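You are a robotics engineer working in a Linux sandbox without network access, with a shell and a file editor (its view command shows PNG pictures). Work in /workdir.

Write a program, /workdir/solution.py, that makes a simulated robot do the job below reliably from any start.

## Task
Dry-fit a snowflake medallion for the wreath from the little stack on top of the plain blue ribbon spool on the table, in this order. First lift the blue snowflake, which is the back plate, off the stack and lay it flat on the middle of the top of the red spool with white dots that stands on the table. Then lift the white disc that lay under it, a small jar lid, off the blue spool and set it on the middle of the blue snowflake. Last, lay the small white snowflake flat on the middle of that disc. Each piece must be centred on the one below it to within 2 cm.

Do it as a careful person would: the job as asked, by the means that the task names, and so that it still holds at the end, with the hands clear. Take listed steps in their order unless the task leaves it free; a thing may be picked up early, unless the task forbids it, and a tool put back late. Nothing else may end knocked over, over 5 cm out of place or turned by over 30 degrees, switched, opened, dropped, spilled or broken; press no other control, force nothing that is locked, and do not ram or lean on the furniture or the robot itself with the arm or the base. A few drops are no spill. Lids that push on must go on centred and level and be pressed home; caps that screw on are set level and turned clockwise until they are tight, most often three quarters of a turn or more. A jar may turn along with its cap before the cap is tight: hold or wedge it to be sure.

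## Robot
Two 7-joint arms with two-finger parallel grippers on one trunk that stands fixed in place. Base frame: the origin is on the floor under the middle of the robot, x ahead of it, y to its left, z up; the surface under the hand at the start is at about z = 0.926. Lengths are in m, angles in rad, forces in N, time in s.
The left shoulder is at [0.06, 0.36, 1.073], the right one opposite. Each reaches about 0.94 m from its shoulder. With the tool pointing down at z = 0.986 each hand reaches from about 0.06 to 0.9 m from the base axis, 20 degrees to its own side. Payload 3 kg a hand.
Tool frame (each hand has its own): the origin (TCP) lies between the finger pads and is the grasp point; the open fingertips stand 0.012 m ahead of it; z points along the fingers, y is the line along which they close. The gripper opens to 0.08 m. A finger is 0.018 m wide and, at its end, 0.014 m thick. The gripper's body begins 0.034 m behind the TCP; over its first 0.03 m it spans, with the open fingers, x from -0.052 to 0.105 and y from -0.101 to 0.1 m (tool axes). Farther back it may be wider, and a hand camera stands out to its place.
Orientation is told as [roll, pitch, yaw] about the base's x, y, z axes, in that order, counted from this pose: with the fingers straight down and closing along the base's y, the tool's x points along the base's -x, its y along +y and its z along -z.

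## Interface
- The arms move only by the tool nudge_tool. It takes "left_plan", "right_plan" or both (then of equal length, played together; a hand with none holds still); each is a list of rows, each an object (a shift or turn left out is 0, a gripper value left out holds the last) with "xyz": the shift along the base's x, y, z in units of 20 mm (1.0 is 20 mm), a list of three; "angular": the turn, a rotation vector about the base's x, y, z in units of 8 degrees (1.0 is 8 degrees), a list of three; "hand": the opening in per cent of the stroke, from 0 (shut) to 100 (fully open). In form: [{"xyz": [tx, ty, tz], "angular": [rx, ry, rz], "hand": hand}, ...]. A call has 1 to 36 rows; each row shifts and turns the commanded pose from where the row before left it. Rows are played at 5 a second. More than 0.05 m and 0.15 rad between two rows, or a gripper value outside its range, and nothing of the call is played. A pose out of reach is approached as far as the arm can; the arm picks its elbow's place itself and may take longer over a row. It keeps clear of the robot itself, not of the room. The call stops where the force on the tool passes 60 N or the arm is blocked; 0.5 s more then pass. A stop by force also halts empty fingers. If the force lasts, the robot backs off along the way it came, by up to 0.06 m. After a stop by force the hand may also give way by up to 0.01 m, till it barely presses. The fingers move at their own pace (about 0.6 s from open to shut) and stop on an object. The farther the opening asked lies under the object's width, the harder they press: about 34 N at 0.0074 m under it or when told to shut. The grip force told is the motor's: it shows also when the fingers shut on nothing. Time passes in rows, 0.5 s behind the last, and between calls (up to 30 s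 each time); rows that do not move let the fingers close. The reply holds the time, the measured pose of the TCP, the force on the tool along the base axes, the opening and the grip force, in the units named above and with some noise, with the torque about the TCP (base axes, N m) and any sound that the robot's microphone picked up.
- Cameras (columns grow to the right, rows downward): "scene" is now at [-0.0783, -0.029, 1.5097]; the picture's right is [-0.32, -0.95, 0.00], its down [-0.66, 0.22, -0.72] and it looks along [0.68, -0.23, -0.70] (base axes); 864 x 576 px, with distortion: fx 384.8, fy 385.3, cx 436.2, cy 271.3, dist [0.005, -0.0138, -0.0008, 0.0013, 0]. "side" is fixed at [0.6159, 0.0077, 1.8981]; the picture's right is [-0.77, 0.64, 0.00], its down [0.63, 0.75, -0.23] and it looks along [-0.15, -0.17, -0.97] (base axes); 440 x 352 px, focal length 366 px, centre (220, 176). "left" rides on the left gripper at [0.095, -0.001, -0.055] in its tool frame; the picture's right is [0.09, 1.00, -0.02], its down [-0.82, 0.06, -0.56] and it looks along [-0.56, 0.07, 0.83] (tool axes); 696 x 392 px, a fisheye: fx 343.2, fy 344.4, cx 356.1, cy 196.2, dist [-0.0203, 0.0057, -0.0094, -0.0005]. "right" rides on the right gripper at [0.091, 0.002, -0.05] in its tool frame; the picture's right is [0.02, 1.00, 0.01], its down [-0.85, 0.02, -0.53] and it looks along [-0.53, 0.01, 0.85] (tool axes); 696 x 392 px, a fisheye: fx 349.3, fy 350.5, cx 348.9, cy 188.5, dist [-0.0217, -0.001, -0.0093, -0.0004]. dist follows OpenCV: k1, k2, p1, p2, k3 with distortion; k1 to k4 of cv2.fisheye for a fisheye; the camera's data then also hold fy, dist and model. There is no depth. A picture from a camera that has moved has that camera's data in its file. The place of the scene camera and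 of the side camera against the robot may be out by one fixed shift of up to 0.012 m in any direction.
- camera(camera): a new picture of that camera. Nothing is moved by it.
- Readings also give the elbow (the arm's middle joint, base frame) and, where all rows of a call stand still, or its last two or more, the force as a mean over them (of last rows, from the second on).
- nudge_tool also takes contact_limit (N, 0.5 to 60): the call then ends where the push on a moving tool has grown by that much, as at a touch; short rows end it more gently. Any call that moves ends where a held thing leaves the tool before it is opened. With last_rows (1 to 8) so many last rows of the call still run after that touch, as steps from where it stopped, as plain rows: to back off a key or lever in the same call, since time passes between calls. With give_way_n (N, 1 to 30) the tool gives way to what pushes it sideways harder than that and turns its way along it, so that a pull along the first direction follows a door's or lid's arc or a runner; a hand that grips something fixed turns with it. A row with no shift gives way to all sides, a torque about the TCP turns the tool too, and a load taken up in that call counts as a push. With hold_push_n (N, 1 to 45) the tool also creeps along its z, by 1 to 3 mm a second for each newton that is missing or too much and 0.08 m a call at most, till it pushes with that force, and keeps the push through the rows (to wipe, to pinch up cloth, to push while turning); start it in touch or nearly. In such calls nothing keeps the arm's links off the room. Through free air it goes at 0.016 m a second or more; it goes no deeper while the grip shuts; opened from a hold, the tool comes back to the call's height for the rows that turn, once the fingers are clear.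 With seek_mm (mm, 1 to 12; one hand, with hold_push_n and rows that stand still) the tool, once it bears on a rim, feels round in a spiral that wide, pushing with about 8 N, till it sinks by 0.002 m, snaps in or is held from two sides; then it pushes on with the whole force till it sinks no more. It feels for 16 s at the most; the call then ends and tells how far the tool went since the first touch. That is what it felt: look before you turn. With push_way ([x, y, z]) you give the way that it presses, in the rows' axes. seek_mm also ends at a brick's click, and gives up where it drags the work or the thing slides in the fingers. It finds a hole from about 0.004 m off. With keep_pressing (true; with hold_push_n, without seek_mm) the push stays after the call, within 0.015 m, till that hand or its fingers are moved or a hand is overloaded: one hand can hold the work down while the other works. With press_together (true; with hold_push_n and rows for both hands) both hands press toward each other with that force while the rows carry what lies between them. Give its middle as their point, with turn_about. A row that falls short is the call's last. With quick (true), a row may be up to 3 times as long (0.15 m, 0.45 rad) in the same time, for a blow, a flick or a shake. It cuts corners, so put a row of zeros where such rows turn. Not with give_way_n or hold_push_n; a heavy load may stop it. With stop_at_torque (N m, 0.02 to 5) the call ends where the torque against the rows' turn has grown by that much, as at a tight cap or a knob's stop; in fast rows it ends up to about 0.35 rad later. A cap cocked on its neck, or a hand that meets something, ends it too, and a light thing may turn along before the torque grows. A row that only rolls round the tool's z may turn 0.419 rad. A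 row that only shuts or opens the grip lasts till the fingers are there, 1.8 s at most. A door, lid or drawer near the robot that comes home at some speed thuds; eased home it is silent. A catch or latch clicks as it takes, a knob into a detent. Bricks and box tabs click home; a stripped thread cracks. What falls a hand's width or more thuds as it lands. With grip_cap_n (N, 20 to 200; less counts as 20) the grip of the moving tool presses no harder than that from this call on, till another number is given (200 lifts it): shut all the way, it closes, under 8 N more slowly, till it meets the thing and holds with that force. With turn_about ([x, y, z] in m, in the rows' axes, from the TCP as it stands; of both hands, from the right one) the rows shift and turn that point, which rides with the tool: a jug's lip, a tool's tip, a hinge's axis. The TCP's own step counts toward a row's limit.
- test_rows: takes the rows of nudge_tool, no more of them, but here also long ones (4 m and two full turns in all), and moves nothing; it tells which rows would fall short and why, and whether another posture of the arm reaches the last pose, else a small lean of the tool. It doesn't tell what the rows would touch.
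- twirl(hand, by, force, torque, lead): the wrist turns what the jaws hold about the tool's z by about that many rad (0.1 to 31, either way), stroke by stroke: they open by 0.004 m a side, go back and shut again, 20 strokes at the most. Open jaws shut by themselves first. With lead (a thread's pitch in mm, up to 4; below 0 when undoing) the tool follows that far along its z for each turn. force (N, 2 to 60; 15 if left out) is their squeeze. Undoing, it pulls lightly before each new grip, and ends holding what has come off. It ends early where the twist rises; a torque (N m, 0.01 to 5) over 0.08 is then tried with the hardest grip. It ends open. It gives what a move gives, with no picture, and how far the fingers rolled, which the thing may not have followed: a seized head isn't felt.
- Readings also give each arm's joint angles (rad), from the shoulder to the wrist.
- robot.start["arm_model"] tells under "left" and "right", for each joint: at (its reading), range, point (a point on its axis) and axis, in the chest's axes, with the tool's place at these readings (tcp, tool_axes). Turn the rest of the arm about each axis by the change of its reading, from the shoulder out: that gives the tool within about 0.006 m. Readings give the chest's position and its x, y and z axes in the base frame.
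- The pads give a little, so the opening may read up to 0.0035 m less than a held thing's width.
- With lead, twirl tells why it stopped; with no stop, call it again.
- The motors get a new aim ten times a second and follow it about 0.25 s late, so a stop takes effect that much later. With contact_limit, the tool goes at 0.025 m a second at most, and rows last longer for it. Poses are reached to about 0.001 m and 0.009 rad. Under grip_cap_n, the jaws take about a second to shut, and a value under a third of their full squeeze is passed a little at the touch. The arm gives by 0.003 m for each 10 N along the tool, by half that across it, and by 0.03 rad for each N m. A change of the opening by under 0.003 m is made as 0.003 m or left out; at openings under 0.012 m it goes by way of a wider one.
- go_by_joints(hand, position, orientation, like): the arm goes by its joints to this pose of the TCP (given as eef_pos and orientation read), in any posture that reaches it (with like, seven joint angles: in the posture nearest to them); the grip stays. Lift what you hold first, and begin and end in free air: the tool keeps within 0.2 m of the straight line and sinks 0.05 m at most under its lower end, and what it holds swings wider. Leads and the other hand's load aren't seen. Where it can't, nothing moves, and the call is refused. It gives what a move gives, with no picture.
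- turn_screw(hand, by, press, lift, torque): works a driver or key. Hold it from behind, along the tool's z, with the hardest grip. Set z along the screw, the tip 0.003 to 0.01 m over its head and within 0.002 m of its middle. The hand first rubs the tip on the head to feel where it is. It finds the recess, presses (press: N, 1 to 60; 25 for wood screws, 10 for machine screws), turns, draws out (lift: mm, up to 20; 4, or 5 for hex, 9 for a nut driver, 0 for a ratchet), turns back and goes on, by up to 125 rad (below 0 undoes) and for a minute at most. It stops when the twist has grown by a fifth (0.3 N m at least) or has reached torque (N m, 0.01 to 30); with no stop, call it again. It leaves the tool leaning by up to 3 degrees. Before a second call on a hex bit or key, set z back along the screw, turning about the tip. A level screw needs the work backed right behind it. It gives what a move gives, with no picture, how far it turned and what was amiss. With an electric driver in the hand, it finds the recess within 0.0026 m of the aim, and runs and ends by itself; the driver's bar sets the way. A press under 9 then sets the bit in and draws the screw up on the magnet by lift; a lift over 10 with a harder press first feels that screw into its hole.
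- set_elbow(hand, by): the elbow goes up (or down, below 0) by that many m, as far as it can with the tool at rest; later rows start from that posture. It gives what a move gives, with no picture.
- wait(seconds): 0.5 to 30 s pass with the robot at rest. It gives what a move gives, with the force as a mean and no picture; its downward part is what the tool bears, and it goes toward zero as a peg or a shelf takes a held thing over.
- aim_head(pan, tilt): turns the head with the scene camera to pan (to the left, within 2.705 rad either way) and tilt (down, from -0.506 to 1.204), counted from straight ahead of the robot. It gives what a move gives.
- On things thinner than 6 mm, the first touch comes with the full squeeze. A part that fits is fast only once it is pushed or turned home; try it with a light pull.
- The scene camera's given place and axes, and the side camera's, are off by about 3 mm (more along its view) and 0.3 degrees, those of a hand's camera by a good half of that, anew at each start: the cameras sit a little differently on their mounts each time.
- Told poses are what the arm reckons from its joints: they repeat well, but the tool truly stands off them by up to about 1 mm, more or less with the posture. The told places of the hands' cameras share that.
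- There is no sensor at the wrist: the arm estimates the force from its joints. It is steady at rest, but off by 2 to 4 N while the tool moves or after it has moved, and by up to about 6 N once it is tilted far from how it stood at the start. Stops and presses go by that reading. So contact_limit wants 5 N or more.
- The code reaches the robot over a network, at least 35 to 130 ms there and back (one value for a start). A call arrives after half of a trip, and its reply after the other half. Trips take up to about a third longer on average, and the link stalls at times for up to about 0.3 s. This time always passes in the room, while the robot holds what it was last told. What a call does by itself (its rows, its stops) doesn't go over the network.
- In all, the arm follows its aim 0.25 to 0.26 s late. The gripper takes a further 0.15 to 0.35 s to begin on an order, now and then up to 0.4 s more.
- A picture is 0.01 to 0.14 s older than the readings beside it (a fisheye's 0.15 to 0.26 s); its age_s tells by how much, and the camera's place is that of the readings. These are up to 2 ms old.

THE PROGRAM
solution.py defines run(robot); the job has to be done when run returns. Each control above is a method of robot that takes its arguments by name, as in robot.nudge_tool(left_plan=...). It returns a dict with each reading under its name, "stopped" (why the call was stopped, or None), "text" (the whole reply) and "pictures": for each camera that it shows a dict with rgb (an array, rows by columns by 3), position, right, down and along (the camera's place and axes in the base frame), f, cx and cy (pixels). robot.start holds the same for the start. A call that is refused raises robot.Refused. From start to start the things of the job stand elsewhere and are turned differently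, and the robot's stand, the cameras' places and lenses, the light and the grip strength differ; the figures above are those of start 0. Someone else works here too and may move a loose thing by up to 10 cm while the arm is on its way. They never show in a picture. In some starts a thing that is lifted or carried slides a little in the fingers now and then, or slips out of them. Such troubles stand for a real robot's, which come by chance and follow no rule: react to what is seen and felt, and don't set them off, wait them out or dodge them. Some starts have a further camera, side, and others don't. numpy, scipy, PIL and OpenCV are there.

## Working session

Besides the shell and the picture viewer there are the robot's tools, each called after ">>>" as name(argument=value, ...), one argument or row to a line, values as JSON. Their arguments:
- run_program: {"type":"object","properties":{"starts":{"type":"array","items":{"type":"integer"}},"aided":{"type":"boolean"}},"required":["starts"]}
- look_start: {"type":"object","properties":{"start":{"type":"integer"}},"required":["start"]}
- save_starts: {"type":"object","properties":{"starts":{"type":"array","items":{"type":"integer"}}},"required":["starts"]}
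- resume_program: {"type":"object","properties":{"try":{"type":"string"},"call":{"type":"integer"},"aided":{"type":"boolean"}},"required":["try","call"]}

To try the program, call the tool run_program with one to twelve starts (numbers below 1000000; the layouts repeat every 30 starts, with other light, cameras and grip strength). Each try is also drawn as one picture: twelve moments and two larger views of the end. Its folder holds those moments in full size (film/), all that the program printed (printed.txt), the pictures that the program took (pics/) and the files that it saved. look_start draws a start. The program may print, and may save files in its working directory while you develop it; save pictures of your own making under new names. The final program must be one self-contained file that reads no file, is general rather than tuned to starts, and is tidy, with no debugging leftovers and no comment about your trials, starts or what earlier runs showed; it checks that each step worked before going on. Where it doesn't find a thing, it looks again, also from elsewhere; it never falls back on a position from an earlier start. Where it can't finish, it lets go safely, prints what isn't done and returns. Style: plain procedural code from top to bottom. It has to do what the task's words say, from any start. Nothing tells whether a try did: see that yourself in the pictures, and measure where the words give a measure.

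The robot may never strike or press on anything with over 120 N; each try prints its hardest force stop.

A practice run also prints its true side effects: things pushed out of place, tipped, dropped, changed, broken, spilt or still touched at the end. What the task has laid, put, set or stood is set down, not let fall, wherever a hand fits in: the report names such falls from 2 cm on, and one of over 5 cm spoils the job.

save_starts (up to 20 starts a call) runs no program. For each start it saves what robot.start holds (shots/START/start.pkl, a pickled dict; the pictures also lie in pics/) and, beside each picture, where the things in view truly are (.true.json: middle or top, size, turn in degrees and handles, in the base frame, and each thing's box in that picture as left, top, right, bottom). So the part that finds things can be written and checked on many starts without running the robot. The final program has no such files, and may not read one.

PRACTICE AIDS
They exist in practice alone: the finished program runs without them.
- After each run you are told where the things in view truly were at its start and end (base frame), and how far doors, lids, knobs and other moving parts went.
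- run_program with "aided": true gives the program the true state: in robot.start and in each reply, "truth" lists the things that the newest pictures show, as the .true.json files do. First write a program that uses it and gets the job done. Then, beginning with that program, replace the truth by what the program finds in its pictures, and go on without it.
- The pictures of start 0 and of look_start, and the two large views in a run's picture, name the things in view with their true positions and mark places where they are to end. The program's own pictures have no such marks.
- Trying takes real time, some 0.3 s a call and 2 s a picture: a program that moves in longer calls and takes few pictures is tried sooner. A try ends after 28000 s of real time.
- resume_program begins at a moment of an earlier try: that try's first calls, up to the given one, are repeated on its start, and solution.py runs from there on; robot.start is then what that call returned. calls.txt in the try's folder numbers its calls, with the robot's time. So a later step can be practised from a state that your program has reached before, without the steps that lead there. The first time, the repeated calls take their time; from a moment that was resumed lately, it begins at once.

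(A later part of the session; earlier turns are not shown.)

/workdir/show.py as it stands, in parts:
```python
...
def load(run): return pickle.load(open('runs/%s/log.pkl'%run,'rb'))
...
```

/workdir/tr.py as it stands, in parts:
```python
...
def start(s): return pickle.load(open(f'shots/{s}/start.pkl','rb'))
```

View /tmp/s.png

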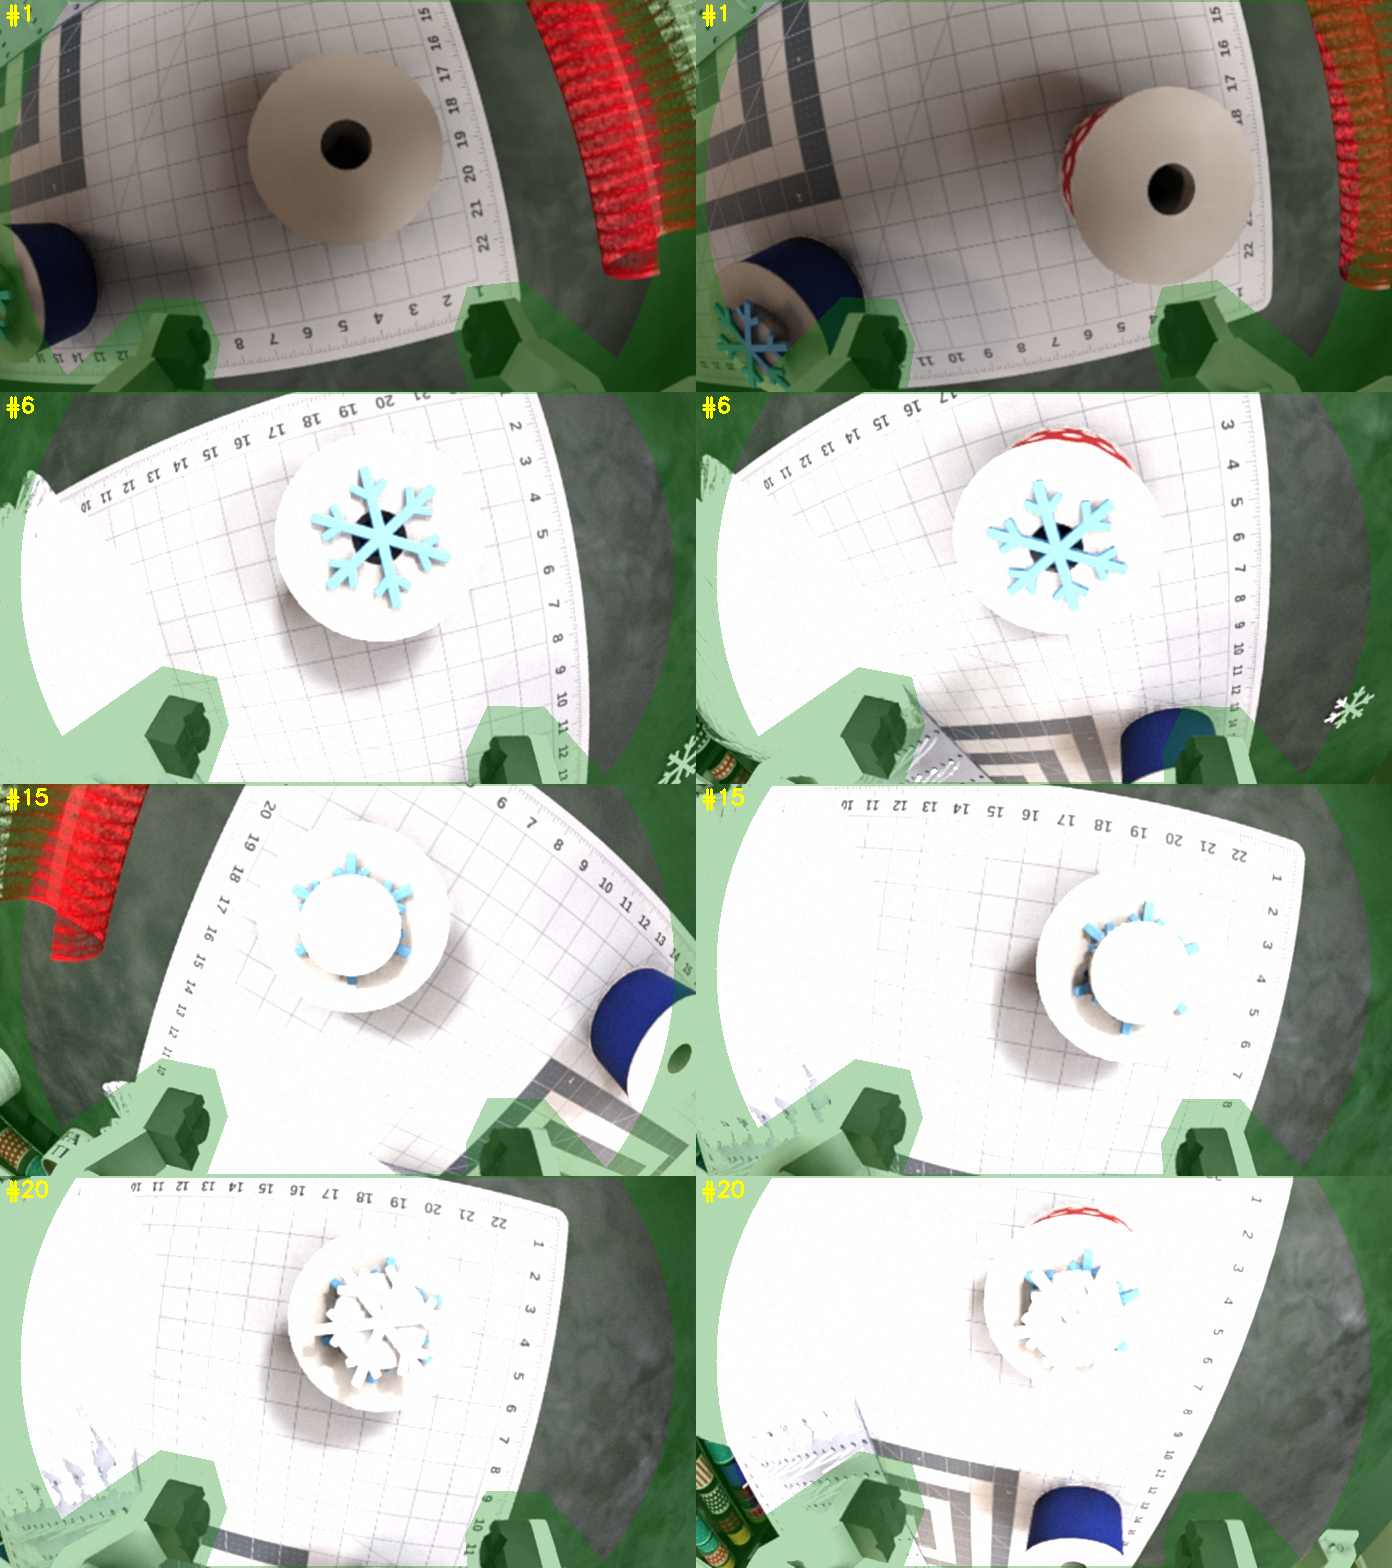

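```bash
cd /workdir && cat > t6.py <<'E'
import glob,pickle,numpy as np
seen=set()
for r in sorted(glob.glob('runs/01[0-5]_*/log.pkl')):
    s=int(r.split('start')[1].split('/')[0])
    if s in seen: continue
    L=pickle.load(open(r,'rb'))
    sv=[e for e in L if e[0]=='survey']
    if not sv: continue
    seen.add(s); out=[]
    st=pickle.load(open('shots/%d/start.pkl'%s,'rb'))
    for h,vs in sv[0][1].items():
        px=np.vstack([v['rgb'][v['free']>0][::20] for v in vs])
        p0=st['pictures'][h]['rgb']
        out+=[h,'clip %.3f'%(px.min(1)>=248).mean(),'white',vs[0]['white'].astype(int).tolist(),'start: clip %.3f mean %d'%((p0.min(2)>=248).mean(),p0.mean())]
    print(s,*out)
E
python3 t6.py
```

```text
0 left clip 0.000 white [169, 180, 181] start: clip 0.000 mean 98 right clip 0.000 white [171, 165, 176] start: clip 0.000 mean 83
1 left clip 0.003 white [192, 193, 185] start: clip 0.010 mean 134 right clip 0.000 white [193, 180, 190] start: clip 0.000 mean 100
10 left clip 0.000 white [169, 153, 141] start: clip 0.000 mean 91 right clip 0.000 white [148, 145, 137] start: clip 0.000 mean 65
11 left clip 0.000 white [191, 198, 194] start: clip 0.000 mean 105 right clip 0.001 white [204, 215, 204] start: clip 0.006 mean 106
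12 left clip 0.000 white [182, 167, 164] start: clip 0.001 mean 94 right clip 0.000 white [175, 166, 160] start: clip 0.000 mean 77
13 left clip 0.000 white [177, 175, 173] start: clip 0.000 mean 89 right clip 0.000 white [189, 197, 192] start: clip 0.000 mean 97
17 left clip 0.000 white [126, 130, 130] start: clip 0.000 mean 85 right clip 0.000 white [139, 149, 157] start: clip 0.000 mean 63
2 left clip 0.000 white [163, 154, 150] start: clip 0.000 mean 75 right clip 0.000 white [179, 192, 173] start: clip 0.000 mean 86
20 left clip 0.000 white [186, 203, 193] start: clip 0.000 mean 93 right clip 0.000 white [205, 201, 201] start: clip 0.000 mean 103
24 left clip 0.000 white [164, 154, 158] start: clip 0.000 mean 91 right clip 0.000 white [161, 152, 157] start: clip 0.000 mean 77
3 left clip 0.000 white [119, 126, 129] start: clip 0.000 mean 69 right clip 0.000 white [160, 153, 163] start: clip 0.000 mean 53
5 left clip 0.000 white [163, 169, 168] start: clip 0.001 mean 103 right clip 0.000 white [211, 194, 206] start: clip 0.000 mean 118
9 left clip 0.000 white [179, 171, 177] start: clip 0.001 mean 119 right clip 0.000 white [200, 199, 179] start: clip 0.000 mean 105
15 left clip 0.000 white [152, 165, 163] start: clip 0.000 mean 96 right clip 0.000 white [142, 154, 153] start: clip 0.000 mean 61
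18 left clip 0.000 white [153, 155, 160] start: clip 0.000 mean 73 right clip 0.000 white [185, 189, 175] start: clip 0.000 mean 81
19 left clip 0.007 white [225, 214, 209] start: clip 0.002 mean 120 right clip 0.000 white [205, 202, 223] start: clip 0.000 mean 104
26 left clip 0.000 white [134, 125, 125] start: clip 0.000 mean 66 right clip 0.000 white [149, 151, 155] start: clip 0.000 mean 65
4 left clip 0.000 white [150, 155, 158] start: clip 0.000 mean 87 right clip 0.000 white [175, 160, 163] start: clip 0.000 mean 82
6 left clip 0.000 white [134, 133, 139] start: clip 0.000 mean 85 right clip 0.000 white [140, 153, 168] start: clip 0.000 mean 68
14 left clip 0.000 white [173, 169, 163] start: clip 0.000 mean 91 right clip 0.000 white [189, 186, 186] start: clip 0.000 mean 103
16 left clip 0.000 white [139, 143, 145] start: clip 0.000 mean 92 right clip 0.038 white [249, 238, 234] start: clip 0.026 mean 116
21 left clip 0.000 white [190, 171, 182] start: clip 0.001 mean 103 right clip 0.000 white [147, 150, 148] start: clip 0.000 mean 75
22 left clip 0.000 white [170, 164, 158] start: clip 0.000 mean 82 right clip 0.000 white [192, 202, 189] start: clip 0.000 mean 92
23 left clip 0.000 white [170, 155, 151] start: clip 0.000 mean 91 right clip 0.000 white [167, 179, 177] start: clip 0.000 mean 101
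25 left clip 0.000 white [141, 127, 131] start: clip 0.000 mean 73 right clip 0.000 white [169, 161, 159] start: clip 0.000 mean 75
28 left clip 0.001 white [193, 182, 179] start: clip 0.004 mean 106 right clip 0.191 white [259, 259, 259] start: clip 0.242 mean 147
29 left clip 0.000 white [169, 166, 169] start: clip 0.000 mean 116 right clip 0.000 white [169, 165, 169] start: clip 0.000 mean 78
7 left clip 0.001 white [143, 150, 151] start: clip 0.004 mean 120 right clip 0.000 white [182, 180, 198] start: clip 0.000 mean 97
8 left clip 0.000 white [157, 152, 148] start: clip 0.000 mean 81 right clip 0.000 white [155, 156, 161] start: clip 0.000 mean 75
```

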